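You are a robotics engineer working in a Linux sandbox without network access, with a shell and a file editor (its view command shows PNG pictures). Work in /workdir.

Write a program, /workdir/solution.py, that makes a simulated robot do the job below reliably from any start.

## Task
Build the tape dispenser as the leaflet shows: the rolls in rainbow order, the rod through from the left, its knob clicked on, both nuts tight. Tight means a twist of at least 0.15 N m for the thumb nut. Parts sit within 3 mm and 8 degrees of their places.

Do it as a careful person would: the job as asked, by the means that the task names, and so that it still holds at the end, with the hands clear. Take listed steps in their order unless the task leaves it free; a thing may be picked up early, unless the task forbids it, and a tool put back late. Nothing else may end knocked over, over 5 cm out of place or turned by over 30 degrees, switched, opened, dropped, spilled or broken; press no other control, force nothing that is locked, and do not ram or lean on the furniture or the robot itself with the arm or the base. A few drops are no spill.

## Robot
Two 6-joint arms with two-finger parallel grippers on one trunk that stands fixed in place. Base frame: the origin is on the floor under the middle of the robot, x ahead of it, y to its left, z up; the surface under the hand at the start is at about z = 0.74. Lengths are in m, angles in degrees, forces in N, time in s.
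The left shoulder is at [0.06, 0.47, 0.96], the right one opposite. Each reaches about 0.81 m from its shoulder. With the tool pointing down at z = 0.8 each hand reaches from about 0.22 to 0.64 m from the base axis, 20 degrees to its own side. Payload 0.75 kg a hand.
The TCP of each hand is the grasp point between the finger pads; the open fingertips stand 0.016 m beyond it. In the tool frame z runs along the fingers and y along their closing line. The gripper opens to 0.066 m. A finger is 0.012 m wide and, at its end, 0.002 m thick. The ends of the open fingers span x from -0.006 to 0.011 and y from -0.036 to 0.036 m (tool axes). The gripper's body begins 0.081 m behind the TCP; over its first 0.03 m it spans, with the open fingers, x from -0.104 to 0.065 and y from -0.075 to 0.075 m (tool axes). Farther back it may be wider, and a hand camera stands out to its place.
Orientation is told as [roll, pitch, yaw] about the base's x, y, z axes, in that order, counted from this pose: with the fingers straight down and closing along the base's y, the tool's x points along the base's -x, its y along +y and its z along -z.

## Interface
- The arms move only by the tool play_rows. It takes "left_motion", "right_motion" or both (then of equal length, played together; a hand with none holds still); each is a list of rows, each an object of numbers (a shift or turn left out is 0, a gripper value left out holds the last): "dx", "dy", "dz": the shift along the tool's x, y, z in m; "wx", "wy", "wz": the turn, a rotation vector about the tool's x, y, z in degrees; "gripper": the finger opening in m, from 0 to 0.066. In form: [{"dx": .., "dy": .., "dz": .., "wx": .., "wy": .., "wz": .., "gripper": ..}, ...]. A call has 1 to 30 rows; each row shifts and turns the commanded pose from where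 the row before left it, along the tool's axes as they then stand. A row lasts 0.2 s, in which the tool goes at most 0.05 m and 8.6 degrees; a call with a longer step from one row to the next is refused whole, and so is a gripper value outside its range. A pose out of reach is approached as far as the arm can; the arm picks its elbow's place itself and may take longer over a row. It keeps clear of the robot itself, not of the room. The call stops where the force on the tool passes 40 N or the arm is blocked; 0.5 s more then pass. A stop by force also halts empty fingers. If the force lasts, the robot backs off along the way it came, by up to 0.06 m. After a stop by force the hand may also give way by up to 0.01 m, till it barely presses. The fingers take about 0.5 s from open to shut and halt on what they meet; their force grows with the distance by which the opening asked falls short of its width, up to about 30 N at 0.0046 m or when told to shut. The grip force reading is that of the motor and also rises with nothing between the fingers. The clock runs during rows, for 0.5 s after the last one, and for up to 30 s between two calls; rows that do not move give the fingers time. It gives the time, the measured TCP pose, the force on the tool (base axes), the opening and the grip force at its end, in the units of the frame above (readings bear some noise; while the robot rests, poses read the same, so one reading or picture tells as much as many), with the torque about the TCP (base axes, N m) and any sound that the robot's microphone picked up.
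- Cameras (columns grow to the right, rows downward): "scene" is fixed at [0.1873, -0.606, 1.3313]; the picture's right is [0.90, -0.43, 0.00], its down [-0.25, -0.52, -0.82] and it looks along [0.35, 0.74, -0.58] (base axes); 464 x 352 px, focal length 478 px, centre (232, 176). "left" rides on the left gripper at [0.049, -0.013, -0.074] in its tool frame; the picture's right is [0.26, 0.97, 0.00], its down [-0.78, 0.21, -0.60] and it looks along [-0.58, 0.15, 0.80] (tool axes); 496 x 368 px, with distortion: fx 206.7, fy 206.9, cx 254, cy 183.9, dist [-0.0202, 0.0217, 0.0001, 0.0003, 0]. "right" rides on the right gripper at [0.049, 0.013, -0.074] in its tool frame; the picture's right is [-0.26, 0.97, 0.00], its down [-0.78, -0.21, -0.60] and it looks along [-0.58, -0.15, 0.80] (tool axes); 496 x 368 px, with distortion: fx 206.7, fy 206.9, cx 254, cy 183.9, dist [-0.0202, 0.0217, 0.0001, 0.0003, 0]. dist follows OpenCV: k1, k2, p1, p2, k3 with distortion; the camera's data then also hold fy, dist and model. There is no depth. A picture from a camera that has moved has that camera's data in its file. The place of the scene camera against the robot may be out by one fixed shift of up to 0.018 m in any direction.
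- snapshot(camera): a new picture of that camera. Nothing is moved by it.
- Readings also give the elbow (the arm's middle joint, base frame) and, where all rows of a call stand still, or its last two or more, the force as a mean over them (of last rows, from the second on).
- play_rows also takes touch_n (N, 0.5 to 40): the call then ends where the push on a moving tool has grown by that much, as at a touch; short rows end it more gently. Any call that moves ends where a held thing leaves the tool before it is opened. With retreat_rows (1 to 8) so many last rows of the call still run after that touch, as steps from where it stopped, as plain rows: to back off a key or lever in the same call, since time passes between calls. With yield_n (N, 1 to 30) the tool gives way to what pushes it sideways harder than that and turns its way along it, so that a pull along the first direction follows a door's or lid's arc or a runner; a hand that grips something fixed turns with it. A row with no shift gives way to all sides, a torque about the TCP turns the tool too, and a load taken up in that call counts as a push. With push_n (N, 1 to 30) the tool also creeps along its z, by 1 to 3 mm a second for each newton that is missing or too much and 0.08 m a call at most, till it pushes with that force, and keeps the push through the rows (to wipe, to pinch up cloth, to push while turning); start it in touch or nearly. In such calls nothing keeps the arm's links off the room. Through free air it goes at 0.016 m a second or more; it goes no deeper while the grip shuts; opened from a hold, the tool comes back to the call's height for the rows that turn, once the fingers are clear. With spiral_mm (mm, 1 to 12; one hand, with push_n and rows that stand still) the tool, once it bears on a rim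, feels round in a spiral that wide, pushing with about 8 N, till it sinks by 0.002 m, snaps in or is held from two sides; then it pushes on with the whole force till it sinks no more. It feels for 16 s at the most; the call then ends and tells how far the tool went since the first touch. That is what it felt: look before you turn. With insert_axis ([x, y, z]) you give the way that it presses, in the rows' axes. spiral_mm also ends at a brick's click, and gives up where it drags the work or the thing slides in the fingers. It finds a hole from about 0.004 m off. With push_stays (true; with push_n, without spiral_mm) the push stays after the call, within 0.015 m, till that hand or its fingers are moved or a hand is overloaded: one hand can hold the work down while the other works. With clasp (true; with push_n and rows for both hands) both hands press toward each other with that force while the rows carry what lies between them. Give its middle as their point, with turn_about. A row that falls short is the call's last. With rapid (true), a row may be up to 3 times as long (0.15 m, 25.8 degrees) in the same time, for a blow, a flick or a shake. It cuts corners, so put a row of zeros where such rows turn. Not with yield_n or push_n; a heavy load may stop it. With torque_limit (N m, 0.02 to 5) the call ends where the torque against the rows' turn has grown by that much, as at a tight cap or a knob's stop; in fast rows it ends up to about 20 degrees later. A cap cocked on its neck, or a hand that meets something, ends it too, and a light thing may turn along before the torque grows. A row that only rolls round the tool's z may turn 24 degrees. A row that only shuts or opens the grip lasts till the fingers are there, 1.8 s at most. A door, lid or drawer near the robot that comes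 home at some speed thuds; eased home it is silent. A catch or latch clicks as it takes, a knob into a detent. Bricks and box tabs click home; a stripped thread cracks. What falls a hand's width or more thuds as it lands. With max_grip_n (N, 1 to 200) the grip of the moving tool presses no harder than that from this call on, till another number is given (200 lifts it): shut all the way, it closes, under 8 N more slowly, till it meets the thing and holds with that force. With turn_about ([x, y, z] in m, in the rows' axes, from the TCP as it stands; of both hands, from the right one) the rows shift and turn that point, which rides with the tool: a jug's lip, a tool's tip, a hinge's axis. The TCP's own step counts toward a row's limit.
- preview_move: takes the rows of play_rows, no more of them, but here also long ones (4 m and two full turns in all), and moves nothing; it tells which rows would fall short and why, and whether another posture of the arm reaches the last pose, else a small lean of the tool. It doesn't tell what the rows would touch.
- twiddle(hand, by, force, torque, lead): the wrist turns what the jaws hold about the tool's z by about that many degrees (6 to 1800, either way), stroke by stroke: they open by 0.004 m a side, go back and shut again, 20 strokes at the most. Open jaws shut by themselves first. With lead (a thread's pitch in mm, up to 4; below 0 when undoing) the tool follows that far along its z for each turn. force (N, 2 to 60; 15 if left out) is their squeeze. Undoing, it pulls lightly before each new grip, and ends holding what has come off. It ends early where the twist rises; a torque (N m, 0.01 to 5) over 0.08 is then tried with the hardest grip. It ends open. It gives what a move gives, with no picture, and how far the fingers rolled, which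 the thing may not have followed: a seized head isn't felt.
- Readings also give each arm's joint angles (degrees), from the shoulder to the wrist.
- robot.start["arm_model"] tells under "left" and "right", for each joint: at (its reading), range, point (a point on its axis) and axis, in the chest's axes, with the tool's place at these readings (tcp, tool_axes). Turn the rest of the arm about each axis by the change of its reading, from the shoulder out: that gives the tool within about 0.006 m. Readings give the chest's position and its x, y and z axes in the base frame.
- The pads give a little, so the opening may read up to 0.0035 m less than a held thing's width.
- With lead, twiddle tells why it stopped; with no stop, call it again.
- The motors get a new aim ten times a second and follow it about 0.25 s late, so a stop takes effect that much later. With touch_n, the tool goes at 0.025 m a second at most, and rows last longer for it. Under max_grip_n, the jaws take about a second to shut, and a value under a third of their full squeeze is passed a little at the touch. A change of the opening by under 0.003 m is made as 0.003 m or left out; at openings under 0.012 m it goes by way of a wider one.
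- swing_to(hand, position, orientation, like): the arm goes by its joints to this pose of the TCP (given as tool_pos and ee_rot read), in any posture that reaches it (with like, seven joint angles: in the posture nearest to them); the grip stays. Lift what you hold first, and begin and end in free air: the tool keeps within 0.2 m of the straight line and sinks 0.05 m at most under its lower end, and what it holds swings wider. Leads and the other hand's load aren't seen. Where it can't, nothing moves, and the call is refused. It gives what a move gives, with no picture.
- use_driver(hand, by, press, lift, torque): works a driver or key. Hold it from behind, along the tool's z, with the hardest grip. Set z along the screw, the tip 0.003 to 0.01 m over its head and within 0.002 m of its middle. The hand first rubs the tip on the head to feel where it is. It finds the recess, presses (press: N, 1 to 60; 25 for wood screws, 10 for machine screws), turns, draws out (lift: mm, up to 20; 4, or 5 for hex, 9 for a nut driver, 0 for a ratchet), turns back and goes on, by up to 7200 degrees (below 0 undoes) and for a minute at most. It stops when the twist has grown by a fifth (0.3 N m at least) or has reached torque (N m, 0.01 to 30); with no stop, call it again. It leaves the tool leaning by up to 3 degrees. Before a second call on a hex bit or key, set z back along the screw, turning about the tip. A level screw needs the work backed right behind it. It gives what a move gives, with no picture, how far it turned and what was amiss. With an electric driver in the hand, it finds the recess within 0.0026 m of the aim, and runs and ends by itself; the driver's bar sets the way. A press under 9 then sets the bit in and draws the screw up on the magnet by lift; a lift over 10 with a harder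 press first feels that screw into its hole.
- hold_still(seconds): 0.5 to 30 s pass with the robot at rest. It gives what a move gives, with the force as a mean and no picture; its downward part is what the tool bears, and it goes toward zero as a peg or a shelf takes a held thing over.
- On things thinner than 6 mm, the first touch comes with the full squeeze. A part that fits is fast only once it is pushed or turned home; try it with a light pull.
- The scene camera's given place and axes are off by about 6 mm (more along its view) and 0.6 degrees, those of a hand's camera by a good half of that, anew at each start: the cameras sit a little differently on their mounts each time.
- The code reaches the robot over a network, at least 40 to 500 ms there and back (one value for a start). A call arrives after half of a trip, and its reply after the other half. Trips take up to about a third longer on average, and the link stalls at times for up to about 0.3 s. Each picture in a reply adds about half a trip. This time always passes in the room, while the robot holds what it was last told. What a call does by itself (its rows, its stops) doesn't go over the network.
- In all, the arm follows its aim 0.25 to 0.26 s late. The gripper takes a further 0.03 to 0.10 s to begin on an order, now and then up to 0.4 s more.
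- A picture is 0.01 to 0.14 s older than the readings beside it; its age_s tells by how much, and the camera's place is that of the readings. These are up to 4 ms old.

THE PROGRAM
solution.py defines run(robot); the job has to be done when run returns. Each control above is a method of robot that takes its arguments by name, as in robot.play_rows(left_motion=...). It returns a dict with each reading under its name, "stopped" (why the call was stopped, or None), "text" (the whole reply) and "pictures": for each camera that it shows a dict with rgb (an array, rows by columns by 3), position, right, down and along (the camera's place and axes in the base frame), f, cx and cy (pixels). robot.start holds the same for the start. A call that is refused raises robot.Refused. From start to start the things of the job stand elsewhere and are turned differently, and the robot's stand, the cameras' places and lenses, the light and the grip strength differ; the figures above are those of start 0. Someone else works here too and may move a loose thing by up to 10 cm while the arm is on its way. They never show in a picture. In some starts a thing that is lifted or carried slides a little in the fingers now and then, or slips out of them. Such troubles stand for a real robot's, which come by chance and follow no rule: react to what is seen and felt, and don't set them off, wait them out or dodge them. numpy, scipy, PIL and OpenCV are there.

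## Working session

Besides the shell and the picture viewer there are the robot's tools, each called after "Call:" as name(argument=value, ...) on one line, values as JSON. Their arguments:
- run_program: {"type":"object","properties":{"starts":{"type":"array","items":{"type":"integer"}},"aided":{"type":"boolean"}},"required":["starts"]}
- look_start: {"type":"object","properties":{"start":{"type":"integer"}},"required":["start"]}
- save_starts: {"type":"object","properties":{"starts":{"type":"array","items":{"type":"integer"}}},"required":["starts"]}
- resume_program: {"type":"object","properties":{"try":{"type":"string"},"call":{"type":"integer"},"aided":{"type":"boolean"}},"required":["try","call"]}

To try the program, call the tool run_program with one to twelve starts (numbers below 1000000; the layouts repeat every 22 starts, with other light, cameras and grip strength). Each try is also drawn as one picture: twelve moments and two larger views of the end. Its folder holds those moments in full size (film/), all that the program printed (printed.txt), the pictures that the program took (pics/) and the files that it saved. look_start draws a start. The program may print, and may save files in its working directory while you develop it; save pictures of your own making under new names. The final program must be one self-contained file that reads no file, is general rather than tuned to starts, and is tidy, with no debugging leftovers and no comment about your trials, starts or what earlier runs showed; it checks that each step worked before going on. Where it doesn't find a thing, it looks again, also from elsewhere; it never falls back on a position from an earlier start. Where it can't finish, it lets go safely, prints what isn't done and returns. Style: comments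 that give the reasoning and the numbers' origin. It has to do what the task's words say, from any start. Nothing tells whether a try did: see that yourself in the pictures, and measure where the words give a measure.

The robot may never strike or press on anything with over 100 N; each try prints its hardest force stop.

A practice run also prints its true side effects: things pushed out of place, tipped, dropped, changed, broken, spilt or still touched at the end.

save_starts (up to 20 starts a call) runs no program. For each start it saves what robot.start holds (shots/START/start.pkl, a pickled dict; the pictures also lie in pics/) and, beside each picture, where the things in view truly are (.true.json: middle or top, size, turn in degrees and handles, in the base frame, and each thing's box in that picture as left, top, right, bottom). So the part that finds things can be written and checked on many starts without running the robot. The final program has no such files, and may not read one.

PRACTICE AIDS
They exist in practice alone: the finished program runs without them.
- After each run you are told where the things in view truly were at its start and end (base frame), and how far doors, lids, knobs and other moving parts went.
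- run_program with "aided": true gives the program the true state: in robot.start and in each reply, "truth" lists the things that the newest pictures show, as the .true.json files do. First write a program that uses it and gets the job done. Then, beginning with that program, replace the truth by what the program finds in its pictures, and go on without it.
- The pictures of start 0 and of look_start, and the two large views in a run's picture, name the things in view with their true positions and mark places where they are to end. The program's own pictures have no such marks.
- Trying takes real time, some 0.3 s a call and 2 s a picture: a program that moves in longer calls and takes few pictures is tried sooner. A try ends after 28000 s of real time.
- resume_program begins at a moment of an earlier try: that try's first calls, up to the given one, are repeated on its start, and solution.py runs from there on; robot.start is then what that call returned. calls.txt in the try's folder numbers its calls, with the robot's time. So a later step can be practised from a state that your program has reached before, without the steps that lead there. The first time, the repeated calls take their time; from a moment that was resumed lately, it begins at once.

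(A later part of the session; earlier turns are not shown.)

Call:
run_program(starts=[86,88,89,90,91,92,93,94,95,96,98,103], aided=true)

```text
start 86: the program ran to its end; ended at 2398 s after 1115 calls; force stops 0; side effects: none; picture: runs/027_start86/film.png
truly, at the start (base frame, m): dispenser base middle [0.455, -0.192, 0.767], turned 174.0 degrees; end plate middle [0.424, 0.166, 0.776], turned -92.0 degrees; end plate middle [0.417, -0.019, 0.776], turned -92.0 degrees; divider middle [0.423, 0.135, 0.772], turned -92.0 degrees; divider middle [0.421, 0.104, 0.772], turned -92.0 degrees; divider middle [0.42, 0.074, 0.772], turned -92.0 degrees; divider middle [0.419, 0.043, 0.772], turned -92.0 degrees; divider middle [0.418, 0.012, 0.772], turned -92.0 degrees; spotted tape roll middle [0.518, 0.07, 0.769], turned -91.0 degrees; spotted tape roll middle [0.458, 0.252, 0.747], turned 9.0 degrees; spotted tape roll middle [0.517, 0.002, 0.769], turned -91.0 degrees; spotted tape roll middle [0.593, 0.229, 0.747], turned 122.0 degrees; spotted tape roll middle [0.518, 0.036, 0.769], turned -91.0 degrees; spotted tape roll middle [0.518, 0.104, 0.769], turned -91.0 degrees; dispenser rod middle [0.64, 0.062, 0.762], turned 178.0 degrees; tear bar middle [0.346, 0.242, 0.746], turned -83.0 degrees
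truly, at the end (base frame, m): dispenser base middle [0.278, 0.048, 0.767], turned -97.0 degrees; end plate middle [0.312, 0.125, 0.776], turned -97.0 degrees; end plate middle [0.292, -0.035, 0.776], turned -97.0 degrees; divider middle [0.302, 0.045, 0.772], turned -97.0 degrees; divider middle [0.305, 0.071, 0.772], turned -97.0 degrees; divider middle [0.299, 0.019, 0.772], turned -97.0 degrees; divider middle [0.296, -0.007, 0.772], turned -97.0 degrees; divider middle [0.309, 0.097, 0.772], turned 83.0 degrees; spotted tape roll middle [0.31, 0.11, 0.771], turned -97.0 degrees; spotted tape roll middle [0.307, 0.084, 0.771], turned -97.0 degrees; spotted tape roll middle [0.304, 0.059, 0.771], turned -97.0 degrees; spotted tape roll middle [0.3, 0.032, 0.771], turned -97.0 degrees; spotted tape roll middle [0.297, 0.007, 0.771], turned -97.0 degrees; spotted tape roll middle [0.294, -0.019, 0.771], turned -97.0 degrees; dispenser rod middle [0.303, 0.05, 0.772], turned 173.0 degrees; tear bar middle [0.236, 0.053, 0.774], turned -97.0 degrees

start 88: the program ran to its end; ended at 2166 s after 1031 calls; force stops 0; side effects: none; picture: runs/027_start88/film.png
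truly, at the start (base frame, m): dispenser base middle [0.424, -0.151, 0.767], turned 57.0 degrees; end plate middle [0.423, 0.222, 0.776], turned -99.0 degrees; end plate middle [0.394, 0.038, 0.776], turned -99.0 degrees; divider middle [0.418, 0.191, 0.772], turned -99.0 degrees; divider middle [0.413, 0.16, 0.772], turned -99.0 degrees; divider middle [0.408, 0.13, 0.772], turned -99.0 degrees; divider middle [0.403, 0.099, 0.772], turned -99.0 degrees; divider middle [0.398, 0.068, 0.772], turned -99.0 degrees; spotted tape roll middle [0.507, 0.134, 0.769], turned -86.0 degrees; spotted tape roll middle [0.5, 0.236, 0.769], turned -86.0 degrees; spotted tape roll middle [0.511, 0.066, 0.769], turned -86.0 degrees; spotted tape roll middle [0.502, 0.202, 0.769], turned -86.0 degrees; spotted tape roll middle [0.509, 0.1, 0.769], turned -86.0 degrees; spotted tape roll middle [0.504, 0.168, 0.769], turned -86.0 degrees; dispenser rod middle [0.62, 0.141, 0.762], turned -179.0 degrees; tear bar middle [0.532, 0.299, 0.746], turned -169.0 degrees
truly, at the end (base frame, m): dispenser base middle [0.297, 0.182, 0.767], turned -104.0 degrees; end plate middle [0.301, 0.099, 0.776], turned -104.0 degrees; end plate middle [0.34, 0.255, 0.776], turned -105.0 degrees; divider middle [0.334, 0.227, 0.772], turned -104.0 degrees; divider middle [0.314, 0.151, 0.772], turned -104.0 degrees; spotted tape roll middle [0.336, 0.239, 0.771], turned -104.0 degrees; spotted tape roll middle [0.33, 0.215, 0.771], turned -104.0 degrees; spotted tape roll middle [0.305, 0.114, 0.771], turned -104.0 degrees; dispenser rod middle [0.322, 0.181, 0.772], turned 166.0 degrees; tear bar middle [0.257, 0.193, 0.774], turned 76.0 degrees; thumb nut middle [0.274, 0.261, 0.787], turned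 -159.0 degrees; thumb nut middle [0.24, 0.125, 0.787], turned 51.0 degrees; ink swatch middle [0.416, 0.414, 0.791], turned -90.0 degrees; fabric stamp middle [0.292, -0.455, 0.766], turned -87.0 degrees; fabric stamp middle [0.292, -0.39, 0.766], turned -99.0 degrees; fabric stamp middle [0.292, -0.52, 0.766], turned -83.0 degrees

start 89: the program ran to its end; ended at 2049 s after 1050 calls; force stops 0; side effects: none; picture: runs/027_start89/film.png
truly, at the start (base frame, m): dispenser base middle [0.417, -0.133, 0.767], turned 63.0 degrees; end plate middle [0.412, 0.229, 0.776], turned -107.0 degrees; end plate middle [0.358, 0.051, 0.776], turned -107.0 degrees; divider middle [0.403, 0.199, 0.772], turned -107.0 degrees; divider middle [0.394, 0.169, 0.772], turned -107.0 degrees; divider middle [0.385, 0.14, 0.772], turned -107.0 degrees; divider middle [0.376, 0.11, 0.772], turned -107.0 degrees; divider middle [0.367, 0.08, 0.772], turned -107.0 degrees; spotted tape roll middle [0.494, 0.125, 0.769], turned -91.0 degrees; spotted tape roll middle [0.602, 0.273, 0.747], turned -83.0 degrees; spotted tape roll middle [0.493, 0.057, 0.769], turned -91.0 degrees; spotted tape roll middle [0.407, 0.304, 0.747], turned 92.0 degrees; spotted tape roll middle [0.494, 0.091, 0.769], turned -91.0 degrees; spotted tape roll middle [0.495, 0.159, 0.769], turned -91.0 degrees; dispenser rod middle [0.627, 0.113, 0.762], turned 175.0 degrees; tear bar middle [0.581, 0.118, 0.762], turned -95.0 degrees
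truly, at the end (base frame, m): dispenser base middle [0.302, -0.11, 0.767], turned -111.0 degrees; end plate middle [0.352, -0.043, 0.776], turned -111.0 degrees; end plate middle [0.296, -0.194, 0.776], turned 69.0 degrees; divider middle [0.343, -0.07, 0.772], turned -111.0 degrees; divider middle [0.333, -0.094, 0.772], turned -111.0 degrees; divider middle [0.315, -0.143, 0.772], turned -110.0 degrees; divider middle [0.306, -0.168, 0.772], turned -110.0 degrees; divider middle [0.324, -0.119, 0.772], turned -110.0 degrees; spotted tape roll middle [0.347, -0.058, 0.771], turned -111.0 degrees; spotted tape roll middle [0.338, -0.082, 0.771], turned -111.0 degrees; spotted tape roll middle [0.329, -0.107, 0.771], turned -111.0 degrees; spotted tape roll middle [0.32, -0.131, 0.771], turned -111.0 degrees; spotted tape roll middle [0.311, -0.155, 0.771], turned -111.0 degrees; spotted tape roll middle [0.301, -0.18, 0.771], turned -111.0 degrees; dispenser rod middle [0.326, -0.114, 0.772], turned 160.0 degrees; tear bar middle [0.263, -0.097, 0.774], turned -111.0 degrees

start 90: the program ran to its end; ended at 2335 s after 1053 calls; force stops 0; side effects: none; picture: runs/027_start90/film.png
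truly, at the start (base frame, m): dispenser base middle [0.399, -0.216, 0.767], turned -41.0 degrees; end plate middle [0.398, 0.154, 0.776], turned -92.0 degrees; end plate middle [0.392, -0.032, 0.776], turned -92.0 degrees; divider middle [0.397, 0.123, 0.772], turned -92.0 degrees; divider middle [0.396, 0.092, 0.772], turned -92.0 degrees; divider middle [0.395, 0.061, 0.772], turned -92.0 degrees; divider middle [0.394, 0.03, 0.772], turned -92.0 degrees; divider middle [0.393, -0.001, 0.772], turned -92.0 degrees; spotted tape roll middle [0.524, 0.059, 0.769], turned -90.0 degrees; spotted tape roll middle [0.557, 0.221, 0.76], turned 136.0 degrees; spotted tape roll middle [0.524, -0.009, 0.769], turned -90.0 degrees; spotted tape roll middle [0.524, 0.127, 0.769], turned -90.0 degrees; spotted tape roll middle [0.524, 0.025, 0.769], turned -90.0 degrees; spotted tape roll middle [0.524, 0.093, 0.769], turned -90.0 degrees; dispenser rod middle [0.641, 0.051, 0.762], turned -173.0 degrees; tear bar middle [0.595, 0.046, 0.762], turned -83.0 degrees
truly, at the end (base frame, m): dispenser base middle [0.299, -0.16, 0.767], turned -109.0 degrees; end plate middle [0.348, -0.092, 0.776], turned -110.0 degrees; end plate middle [0.296, -0.245, 0.776], turned -109.0 degrees; divider middle [0.339, -0.119, 0.772], turned -109.0 degrees; divider middle [0.33, -0.144, 0.772], turned -109.0 degrees; divider middle [0.314, -0.193, 0.772], turned 71.0 degrees; divider middle [0.305, -0.218, 0.772], turned 71.0 degrees; divider middle [0.322, -0.168, 0.772], turned 71.0 degrees; spotted tape roll middle [0.343, -0.106, 0.771], turned -109.0 degrees; spotted tape roll middle [0.334, -0.132, 0.771], turned -109.0 degrees; spotted tape roll middle [0.326, -0.156, 0.771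], turned -109.0 degrees; spotted tape roll middle [0.317, -0.181, 0.771], turned 71.0 degrees; spotted tape roll middle [0.309, -0.205, 0.771], turned 71.0 degrees; spotted tape roll middle [0.3, -0.23, 0.771], turned -109.0 degrees; dispenser rod middle [0.324, -0.164, 0.772], turned 161.0 degrees; tear bar middle [0.26, -0.148, 0.774], turned -109.0 degrees

start 91: the program ran to its end; ended at 1997 s after 988 calls; force stops 0; side effects: none; picture: runs/027_start91/film.png
truly, at the start (base frame, m): dispenser base middle [0.428, -0.132, 0.767], turned -61.0 degrees; end plate middle [0.339, 0.261, 0.776], turned -79.0 degrees; end plate middle [0.374, 0.078, 0.776], turned -79.0 degrees; divider middle [0.345, 0.23, 0.772], turned -79.0 degrees; divider middle [0.351, 0.2, 0.772], turned -79.0 degrees; divider middle [0.357, 0.169, 0.772], turned -79.0 degrees; divider middle [0.362, 0.139, 0.772], turned -79.0 degrees; divider middle [0.368, 0.108, 0.772], turned -79.0 degrees; spotted tape roll middle [0.472, 0.135, 0.769], turned -92.0 degrees; spotted tape roll middle [0.553, 0.256, 0.747], turned -20.0 degrees; spotted tape roll middle [0.47, 0.067, 0.769], turned -92.0 degrees; spotted tape roll middle [0.482, 0.3, 0.747], turned -19.0 degrees; spotted tape roll middle [0.471, 0.101, 0.769], turned -92.0 degrees; spotted tape roll middle [0.473, 0.169, 0.769], turned -92.0 degrees; dispenser rod middle [0.631, 0.09, 0.762], turned 176.0 degrees; tear bar middle [0.584, 0.094, 0.762], turned -94.0 degrees
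truly, at the end (base frame, m): dispenser base middle [0.315, -0.047, 0.767], turned -114.0 degrees; end plate middle [0.371, 0.016, 0.776], turned -114.0 degrees; end plate middle [0.304, -0.131, 0.776], turned 66.0 degrees; divider middle [0.348, -0.034, 0.772], turned 66.0 degrees; divider middle [0.359, -0.01, 0.772], turned -114.0 degrees; divider middle [0.337, -0.057, 0.772], turned 66.0 degrees; divider middle [0.316, -0.105, 0.772], turned 66.0 degrees; divider middle [0.326, -0.081, 0.772], turned -114.0 degrees; spotted tape roll middle [0.364, 0.002, 0.771], turned -115.0 degrees; spotted tape roll middle [0.354, -0.021, 0.771], turned -114.0 degrees; spotted tape roll middle [0.342, -0.046, 0.771], turned -114.0 degrees; spotted tape roll middle [0.332, -0.07, 0.771], turned -114.0 degrees; spotted tape roll middle [0.321, -0.093, 0.771], turned -114.0 degrees; spotted tape roll middle [0.31, -0.117, 0.771], turned -114.0 degrees; dispenser rod middle [0.339, -0.053, 0.772], turned 156.0 degrees; tear bar middle [0.278, -0.03, 0.774], turned -114.0 degrees

start 92: the program ran to its end; ended at 2312 s after 1122 calls; force stops 0; side effects: none; picture: runs/027_start92/film.png
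truly, at the start (base frame, m): dispenser base middle [0.347, -0.204, 0.767], turned -158.0 degrees; end plate middle [0.403, 0.137, 0.776], turned -109.0 degrees; end plate middle [0.344, -0.039, 0.776], turned -109.0 degrees; divider middle [0.393, 0.108, 0.772], turned -109.0 degrees; divider middle [0.383, 0.078, 0.772], turned -109.0 degrees; divider middle [0.374, 0.049, 0.772], turned -109.0 degrees; divider middle [0.364, 0.02, 0.772], turned -109.0 degrees; divider middle [0.354, -0.01, 0.772], turned -109.0 degrees; spotted tape roll middle [0.503, 0.059, 0.769], turned -92.0 degrees; spotted tape roll middle [0.507, 0.16, 0.769], turned -92.0 degrees; spotted tape roll middle [0.5, -0.009, 0.769], turned -92.0 degrees; spotted tape roll middle [0.506, 0.126, 0.769], turned -92.0 degrees; spotted tape roll middle [0.502, 0.025, 0.769], turned -92.0 degrees; spotted tape roll middle [0.504, 0.092, 0.769], turned -92.0 degrees; dispenser rod middle [0.643, 0.042, 0.762], turned -170.0 degrees; tear bar middle [0.597, 0.035, 0.762], turned -80.0 degrees
truly, at the end (base frame, m): dispenser base middle [0.298, -0.184, 0.767], turned -101.0 degrees; end plate middle [0.336, -0.109, 0.776], turned -100.0 degrees; end plate middle [0.308, -0.268, 0.776], turned -101.0 degrees; divider middle [0.323, -0.188, 0.772], turned 80.0 degrees; divider middle [0.327, -0.163, 0.772], turned -100.0 degrees; divider middle [0.313, -0.239, 0.772], turned -100.0 degrees; divider middle [0.331, -0.137, 0.772], turned -100.0 degrees; divider middle [0.318, -0.214, 0.772], turned -100.0 degrees; spotted tape roll middle [0.334, -0.124, 0.771], turned -101.0 degrees; spotted tape roll middle [0.329, -0.149, 0.771], turned -101.0 degrees; spotted tape roll middle [0.324, -0.176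, 0.771], turned 79.0 degrees; spotted tape roll middle [0.32, -0.201, 0.771], turned -101.0 degrees; spotted tape roll middle [0.315, -0.226, 0.771], turned 79.0 degrees; spotted tape roll middle [0.31, -0.251, 0.771], turned -101.0 degrees; dispenser rod middle [0.323, -0.184, 0.772], turned 170.0 degrees; tear bar middle [0.258, -0.177, 0.774], turned -100.0 degrees

start 93: the program ran to its end; ended at 2247 s after 1183 calls; force stops 0; side effects: none; picture: runs/027_start93/film.png
truly, at the start (base frame, m): dispenser base middle [0.418, -0.219, 0.767], turned 20.0 degrees; end plate middle [0.434, 0.243, 0.776], turned -92.0 degrees; end plate middle [0.426, 0.057, 0.776], turned -92.0 degrees; divider middle [0.433, 0.212, 0.772], turned -92.0 degrees; divider middle [0.431, 0.181, 0.772], turned -92.0 degrees; divider middle [0.43, 0.15, 0.772], turned -92.0 degrees; divider middle [0.429, 0.119, 0.772], turned -92.0 degrees; divider middle [0.428, 0.088, 0.772], turned -92.0 degrees; spotted tape roll middle [0.51, 0.14, 0.769], turned -90.0 degrees; spotted tape roll middle [0.512, 0.316, 0.747], turned -95.0 degrees; spotted tape roll middle [0.546, 0.016, 0.761], turned -5.0 degrees; spotted tape roll middle [0.548, 0.264, 0.761], turned 74.0 degrees; spotted tape roll middle [0.51, 0.106, 0.769], turned -90.0 degrees; spotted tape roll middle [0.51, 0.174, 0.769], turned -90.0 degrees; dispenser rod middle [0.647, 0.173, 0.762], turned -177.0 degrees; tear bar middle [0.347, 0.07, 0.746], turned 83.0 degrees
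truly, at the end (base frame, m): dispenser base middle [0.237, 0.175, 0.767], turned 87.0 degrees; end plate middle [0.209, 0.096, 0.776], turned -92.0 degrees; divider middle [0.212, 0.15, 0.772], turned -92.0 degrees; divider middle [0.211, 0.124, 0.772], turned -92.0 degrees; divider middle [0.213, 0.177, 0.772], turned -92.0 degrees; divider middle [0.215, 0.228, 0.772], turned -92.0 degrees; divider middle [0.214, 0.202, 0.772], turned -92.0 degrees; spotted tape roll middle [0.211, 0.138, 0.771], turned -93.0 degrees; spotted tape roll middle [0.212, 0.164, 0.771], turned 87.0 degrees; spotted tape roll middle [0.214, 0.19, 0.771], turned 87.0 degrees; spotted tape roll middle [0.215, 0.216, 0.771], turned -93.0 degrees; spotted tape roll middle [0.216, 0.241, 0.771], turned -93.0 degrees; tear bar middle [0.28, 0.173, 0.774], turned 88.0 degrees; thumb nut middle [0.276, 0.104, 0.787], turned -90.0 degrees; fabric stamp middle [0.292, -0.455, 0.766], turned -87.0 degrees; fabric stamp middle [0.292, -0.39, 0.766], turned -99.0 degrees

start 94: the program ran to its end; ended at 2353 s after 1100 calls; force stops 0; side effects: none; picture: runs/027_start94/film.png
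truly, at the start (base frame, m): dispenser base middle [0.382, -0.092, 0.767], turned 25.0 degrees; end plate middle [0.393, 0.255, 0.776], turned -112.0 degrees; end plate middle [0.324, 0.083, 0.776], turned -112.0 degrees; divider middle [0.382, 0.227, 0.772], turned -112.0 degrees; divider middle [0.37, 0.198, 0.772], turned -112.0 degrees; divider middle [0.358, 0.169, 0.772], turned -112.0 degrees; divider middle [0.347, 0.14, 0.772], turned -112.0 degrees; divider middle [0.335, 0.112, 0.772], turned -112.0 degrees; spotted tape roll middle [0.483, 0.182, 0.769], turned -85.0 degrees; spotted tape roll middle [0.474, 0.284, 0.769], turned -85.0 degrees; spotted tape roll middle [0.625, -0.01, 0.761], turned 156.0 degrees; spotted tape roll middle [0.477, 0.25, 0.769], turned -85.0 degrees; spotted tape roll middle [0.486, 0.148, 0.769], turned -85.0 degrees; spotted tape roll middle [0.48, 0.216, 0.769], turned -85.0 degrees; dispenser rod middle [0.638, 0.122, 0.762], turned 178.0 degrees; tear bar middle [0.592, 0.124, 0.762], turned -92.0 degrees
truly, at the end (base frame, m): dispenser base middle [0.324, -0.067, 0.767], turned -116.0 degrees; end plate middle [0.381, -0.005, 0.776], turned 64.0 degrees; end plate middle [0.31, -0.15, 0.776], turned -116.0 degrees; divider middle [0.369, -0.031, 0.772], turned -116.0 degrees; divider middle [0.323, -0.124, 0.772], turned 64.0 degrees; divider middle [0.335, -0.101, 0.772], turned 64.0 degrees; divider middle [0.346, -0.077, 0.772], turned -116.0 degrees; divider middle [0.357, -0.054, 0.772], turned 64.0 degrees; spotted tape roll middle [0.374, -0.019, 0.771], turned -116.0 degrees; spotted tape roll middle [0.362, -0.043, 0.771], turned 64.0 degrees; spotted tape roll middle [0.351, -0.066, 0.771], turned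 -116.0 degrees; spotted tape roll middle [0.339, -0.09, 0.771], turned -116.0 degrees; spotted tape roll middle [0.328, -0.113, 0.771], turned -116.0 degrees; spotted tape roll middle [0.317, -0.136, 0.771], turned -116.0 degrees; dispenser rod middle [0.348, -0.074, 0.772], turned 154.0 degrees; tear bar middle [0.286, -0.05, 0.774], turned -116.0 degrees

start 95: the program ran to its end; ended at 2339 s after 1080 calls; force stops 0; side effects: none; picture: runs/027_start95/film.png
truly, at the start (base frame, m): dispenser base middle [0.394, -0.132, 0.767], turned 130.0 degrees; end plate middle [0.298, 0.243, 0.776], turned -71.0 degrees; end plate middle [0.358, 0.068, 0.776], turned -71.0 degrees; divider middle [0.308, 0.214, 0.772], turned -71.0 degrees; divider middle [0.318, 0.185, 0.772], turned -71.0 degrees; divider middle [0.328, 0.155, 0.772], turned -71.0 degrees; divider middle [0.338, 0.126, 0.772], turned -71.0 degrees; divider middle [0.348, 0.097, 0.772], turned -71.0 degrees; spotted tape roll middle [0.485, 0.131, 0.769], turned -81.0 degrees; spotted tape roll middle [0.463, 0.292, 0.747], turned -63.0 degrees; spotted tape roll middle [0.496, 0.064, 0.769], turned -81.0 degrees; spotted tape roll middle [0.559, 0.302, 0.747], turned 0.0 degrees; spotted tape roll middle [0.491, 0.097, 0.769], turned -81.0 degrees; spotted tape roll middle [0.48, 0.164, 0.769], turned -81.0 degrees; dispenser rod middle [0.64, 0.115, 0.762], turned 177.0 degrees; tear bar middle [0.589, 0.149, 0.762], turned -83.0 degrees
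truly, at the end (base frame, m): dispenser base middle [0.299, -0.1, 0.767], turned -112.0 degrees; end plate middle [0.351, -0.034, 0.776], turned -111.0 degrees; end plate middle [0.292, -0.183, 0.776], turned 68.0 degrees; divider middle [0.322, -0.108, 0.772], turned 69.0 degrees; divider middle [0.34, -0.06, 0.772], turned 69.0 degrees; divider middle [0.331, -0.084, 0.772], turned -111.0 degrees; divider middle [0.312, -0.133, 0.772], turned 69.0 degrees; divider middle [0.303, -0.157, 0.772], turned 69.0 degrees; spotted tape roll middle [0.336, -0.071, 0.771], turned -112.0 degrees; spotted tape roll middle [0.307, -0.145, 0.771], turned -112.0 degrees; dispenser rod middle [0.324, -0.103, 0.772], turned 159.0 degrees; tear bar middle [0.261, -0.084, 0.774], turned -111.0 degrees; thumb nut middle [0.234, -0.149, 0.787], turned 104.0 degrees; thumb nut middle [0.286, -0.019, 0.787], turned 82.0 degrees; fabric stamp middle [0.292, -0.455, 0.766], turned -87.0 degrees; fabric stamp middle [0.292, -0.39, 0.766], turned -99.0 degrees

start 96: the program ran to its end; ended at 2786 s after 1378 calls; force stops 1, the hardest at 40 N; side effects: none; picture: runs/027_start96/film.png
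truly, at the start (base frame, m): dispenser base middle [0.452, -0.238, 0.767], turned -104.0 degrees; end plate middle [0.311, 0.064, 0.776], turned -99.0 degrees; end plate middle [0.283, -0.12, 0.776], turned -99.0 degrees; divider middle [0.306, 0.034, 0.772], turned -99.0 degrees; divider middle [0.302, 0.003, 0.772], turned -99.0 degrees; divider middle [0.297, -0.028, 0.772], turned -99.0 degrees; divider middle [0.292, -0.058, 0.772], turned -99.0 degrees; divider middle [0.287, -0.089, 0.772], turned -99.0 degrees; spotted tape roll middle [0.437, 0.01, 0.769], turned -84.0 degrees; spotted tape roll middle [0.395, 0.185, 0.747], turned -118.0 degrees; spotted tape roll middle [0.444, -0.057, 0.769], turned -84.0 degrees; spotted tape roll middle [0.602, 0.144, 0.747], turned 122.0 degrees; spotted tape roll middle [0.44, -0.023, 0.769], turned -84.0 degrees; spotted tape roll middle [0.468, 0.066, 0.761], turned 11.0 degrees; dispenser rod middle [0.612, -0.013, 0.762], turned 180.0 degrees; tear bar middle [0.588, -0.287, 0.757], turned -86.0 degrees
truly, at the end (base frame, m): dispenser base middle [0.376, -0.25, 0.767], turned -72.0 degrees; end plate middle [0.374, -0.166, 0.776], turned 108.0 degrees; end plate middle [0.424, -0.319, 0.776], turned -72.0 degrees; divider middle [0.383, -0.193, 0.772], turned -72.0 degrees; divider middle [0.415, -0.292, 0.772], turned -72.0 degrees; divider middle [0.391, -0.217, 0.772], turned -72.0 degrees; divider middle [0.407, -0.267, 0.772], turned -72.0 degrees; divider middle [0.399, -0.242, 0.772], turned -72.0 degrees; spotted tape roll middle [0.378, -0.18, 0.771], turned -72.0 degrees; spotted tape roll middle [0.387, -0.206, 0.771], turned -72.0 degrees; spotted tape roll middle [0.395, -0.23, 0.771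], turned -72.0 degrees; spotted tape roll middle [0.403, -0.255, 0.771], turned 108.0 degrees; spotted tape roll middle [0.411, -0.278, 0.771], turned 108.0 degrees; spotted tape roll middle [0.419, -0.303, 0.771], turned -72.0 degrees; dispenser rod middle [0.398, -0.239, 0.772], turned -162.0 degrees; tear bar middle [0.337, -0.264, 0.774], turned -72.0 degrees

start 98: the program ran to its end; ended at 1860 s after 783 calls; force stops 0; side effects: none; picture: runs/027_start98/film.png
truly, at the start (base frame, m): dispenser base middle [0.492, -0.085, 0.767], turned 2.0 degrees; end plate middle [0.322, 0.209, 0.776], turned -55.0 degrees; end plate middle [0.428, 0.056, 0.776], turned -55.0 degrees; divider middle [0.339, 0.183, 0.772], turned -55.0 degrees; divider middle [0.357, 0.158, 0.772], turned -55.0 degrees; divider middle [0.375, 0.133, 0.772], turned -55.0 degrees; divider middle [0.393, 0.107, 0.772], turned -55.0 degrees; divider middle [0.411, 0.082, 0.772], turned -55.0 degrees; spotted tape roll middle [0.533, 0.158, 0.769], turned -87.0 degrees; spotted tape roll middle [0.427, 0.298, 0.747], turned -126.0 degrees; spotted tape roll middle [0.537, 0.09, 0.769], turned -87.0 degrees; spotted tape roll middle [0.551, 0.328, 0.761], turned -100.0 degrees; spotted tape roll middle [0.535, 0.124, 0.769], turned -87.0 degrees; spotted tape roll middle [0.531, 0.192, 0.769], turned -87.0 degrees; dispenser rod middle [0.698, 0.21, 0.762], turned 170.0 degrees; tear bar middle [0.652, 0.219, 0.762], turned -100.0 degrees
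truly, at the end (base frame, m): dispenser base middle [0.304, -0.027, 0.767], turned -87.0 degrees; end plate middle [0.322, 0.209, 0.776], turned -55.0 degrees; end plate middle [0.428, 0.056, 0.776], turned -55.0 degrees; divider middle [0.192, 0.116, 0.742], turned -130.0 degrees; divider middle [0.325, 0.026, 0.772], turned -87.0 degrees; divider middle [0.328, -0.026, 0.772], turned -87.0 degrees; divider middle [0.329, -0.052, 0.772], turned -87.0 degrees; divider middle [0.33, -0.078, 0.772], turned -88.0 degrees; spotted tape roll middle [0.325, 0.039, 0.771], turned -87.0 degrees; spotted tape roll middle [0.326, 0.012, 0.771], turned -87.0 degrees; spotted tape roll middle [0.327, -0.013, 0.771], turned -87.0 degrees; spotted tape roll middle [0.328, -0.038, 0.771], turned -87.0 degrees; spotted tape roll middle [0.33, -0.065, 0.771], turned -87.0 degrees; spotted tape roll middle [0.331, -0.091, 0.771], turned -87.0 degrees; dispenser rod middle [0.698, 0.21, 0.762], turned 170.0 degrees; tear bar middle [0.652, 0.219, 0.762], turned -100.0 degrees

start 103: the program ran to its end; ended at 2101 s after 1074 calls; force stops 0; side effects: none; picture: runs/027_start103/film.png
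truly, at the start (base frame, m): dispenser base middle [0.393, -0.206, 0.767], turned 19.0 degrees; end plate middle [0.386, 0.11, 0.776], turned -121.0 degrees; end plate middle [0.29, -0.049, 0.776], turned -121.0 degrees; divider middle [0.37, 0.084, 0.772], turned -121.0 degrees; divider middle [0.354, 0.057, 0.772], turned -121.0 degrees; divider middle [0.338, 0.031, 0.772], turned -121.0 degrees; divider middle [0.322, 0.004, 0.772], turned -121.0 degrees; divider middle [0.306, -0.023, 0.772], turned -121.0 degrees; spotted tape roll middle [0.51, 0.04, 0.769], turned -90.0 degrees; spotted tape roll middle [0.416, 0.186, 0.747], turned -28.0 degrees; spotted tape roll middle [0.51, -0.028, 0.769], turned -90.0 degrees; spotted tape roll middle [0.51, 0.108, 0.769], turned -90.0 degrees; spotted tape roll middle [0.51, 0.006, 0.769], turned -90.0 degrees; spotted tape roll middle [0.51, 0.074, 0.769], turned -90.0 degrees; dispenser rod middle [0.619, 0.012, 0.762], turned -177.0 degrees; tear bar middle [0.572, 0.01, 0.762], turned -87.0 degrees
truly, at the end (base frame, m): dispenser base middle [0.365, -0.153, 0.767], turned -115.0 degrees; end plate middle [0.421, -0.089, 0.776], turned -115.0 degrees; end plate middle [0.354, -0.236, 0.776], turned 65.0 degrees; divider middle [0.398, -0.139, 0.772], turned -115.0 degrees; divider middle [0.409, -0.115, 0.772], turned -115.0 degrees; divider middle [0.376, -0.186, 0.772], turned -114.0 degrees; divider middle [0.388, -0.162, 0.772], turned 66.0 degrees; divider middle [0.366, -0.21, 0.772], turned 66.0 degrees; spotted tape roll middle [0.403, -0.127, 0.771], turned -115.0 degrees; spotted tape roll middle [0.393, -0.151, 0.771], turned -115.0 degrees; spotted tape roll middle [0.382, -0.174, 0.771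], turned -115.0 degrees; spotted tape roll middle [0.372, -0.197, 0.771], turned -115.0 degrees; spotted tape roll middle [0.361, -0.221, 0.771], turned -115.0 degrees; tear bar middle [0.327, -0.135, 0.774], turned -115.0 degrees; rod knob middle [0.348, -0.249, 0.772], turned -24.0 degrees; thumb nut middle [0.298, -0.199, 0.787], turned -74.0 degrees
```

```bash
cd /workdir && ./ov 027 2>&1 | cut -c1-170 | head -120
```

```text
103: #1074 done t=2101
86: #299 divider has left the fingers; #1115 done t=2398
88: #1031 done t=2166
89: #1050 done t=2049
90: #1053 done t=2334
91: #943 base NS; #988 done t=1997
92: #1122 done t=2312
93: #160 orange roll does not go home; #1183 done t=2247
94: #830 nut NS; #1100 done t=2353
95: #1080 done t=2339
96: #514 end plate does not go home; #535 end plate does not go home; #772 knob does not go home; #807 knob does not go home; #1130 nut is nowhere to be seen; #1378 done 
98: #346 divider has left the fingers; #428 divider is nowhere to be seen; #475 divider is nowhere to be seen; #519 divider is nowhere to be seen; #563 divider is nowhere
```

```bash
cd /workdir; wc -l src/*
```

```text
   116 src/00_head.py
   233 src/10_shapes.py
   152 src/15_kinds.py
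   104 src/20_arm.py
   359 src/30_vision.py
   299 src/40_plan.py
   340 src/45_find.py
   109 src/47_station.py
   158 src/50_motion.py
   228 src/55_handle.py
   488 src/60_job.py
  2586 total
```

```bash
cd /workdir && R=027 W=170 ./q 98 300 480 | head -150
```

```text
#300 gone [-0.1 -1.3 -7.8] [0.6 -1.5 7.2]
#301 plate [0.4 0.4 2.0 -0.2 0.0 -0.1]
#303 plate [1.1 0.2 2.2 -1.0 0.0 -0.3]
#308 rests divider [0.2 0.1 -0.1 -0.1 -0.5 -0.2]
#308 fetch divider left 1.8 lean 10 to base [0.0 24.0 33.0]
#313 grip divider [1.0 -0.7 -0.4 0.2 0.2 0.0] width 2.8 of 4
#329 feed 0 aim [0.0 0.0 0.0] start [0.0 0.8 0.5]
#330 gone [0.0 -0.1 -8.4] [1.0 -3.1 5.4]
#331 plate [-0.6 -0.3 1.9 -0.2 0.0 -0.1]
#333 plate [0.1 -0.0 2.1 0.4 -0.6 -0.8]
#338 rests divider [0.0 0.3 0.0 -0.1 0.0 -0.2]
#338 fetch divider left 1.0 lean 0 to base [-26.0 24.0 33.0]
#343 grip divider [-0.5 -0.6 0.5 -0.1 0.1 -0.2] width 2.8 of 4
 #345 play_rows {'stopped': 'stopped in row 14 (left hand): the held thing left the tool; the commanded pose is now the measured one', '
Looking again: the divider has left the fingers
#346 == STATE trouble t=736 cpu=73 mem=227
#394 == STATE survey t=836 cpu=103 mem=269
#394 fetch divider left 0.4 lean 1 to base [-52.0 24.0 33.0]
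#400 grip divider [0.2 -0.6 -0.7 -0.1 0.0 0.1] width 2.8 of 4
#419 feed 0 aim [0.0 0.0 0.0] start [-0.2 -1.4 -0.2]
#420 gone [-0.5 -2.8 -9.6] [0.0 -2.2 5.0]
#421 plate [-0.6 -0.4 1.2 -0.1 0.2 0.1]
#423 plate [-0.3 -0.2 1.2 -0.1 0.3 0.0]
#428 rests divider [-0.2 -0.0 0.0 0.0 -0.1 0.2]
Looking again: a divider is nowhere to be seen
#428 == STATE trouble t=930 cpu=107 mem=269
#475 == STATE survey t=1043 cpu=135 mem=269
Looking again: a divider is nowhere to be seen
#475 == STATE trouble t=1043 cpu=135 mem=269
```

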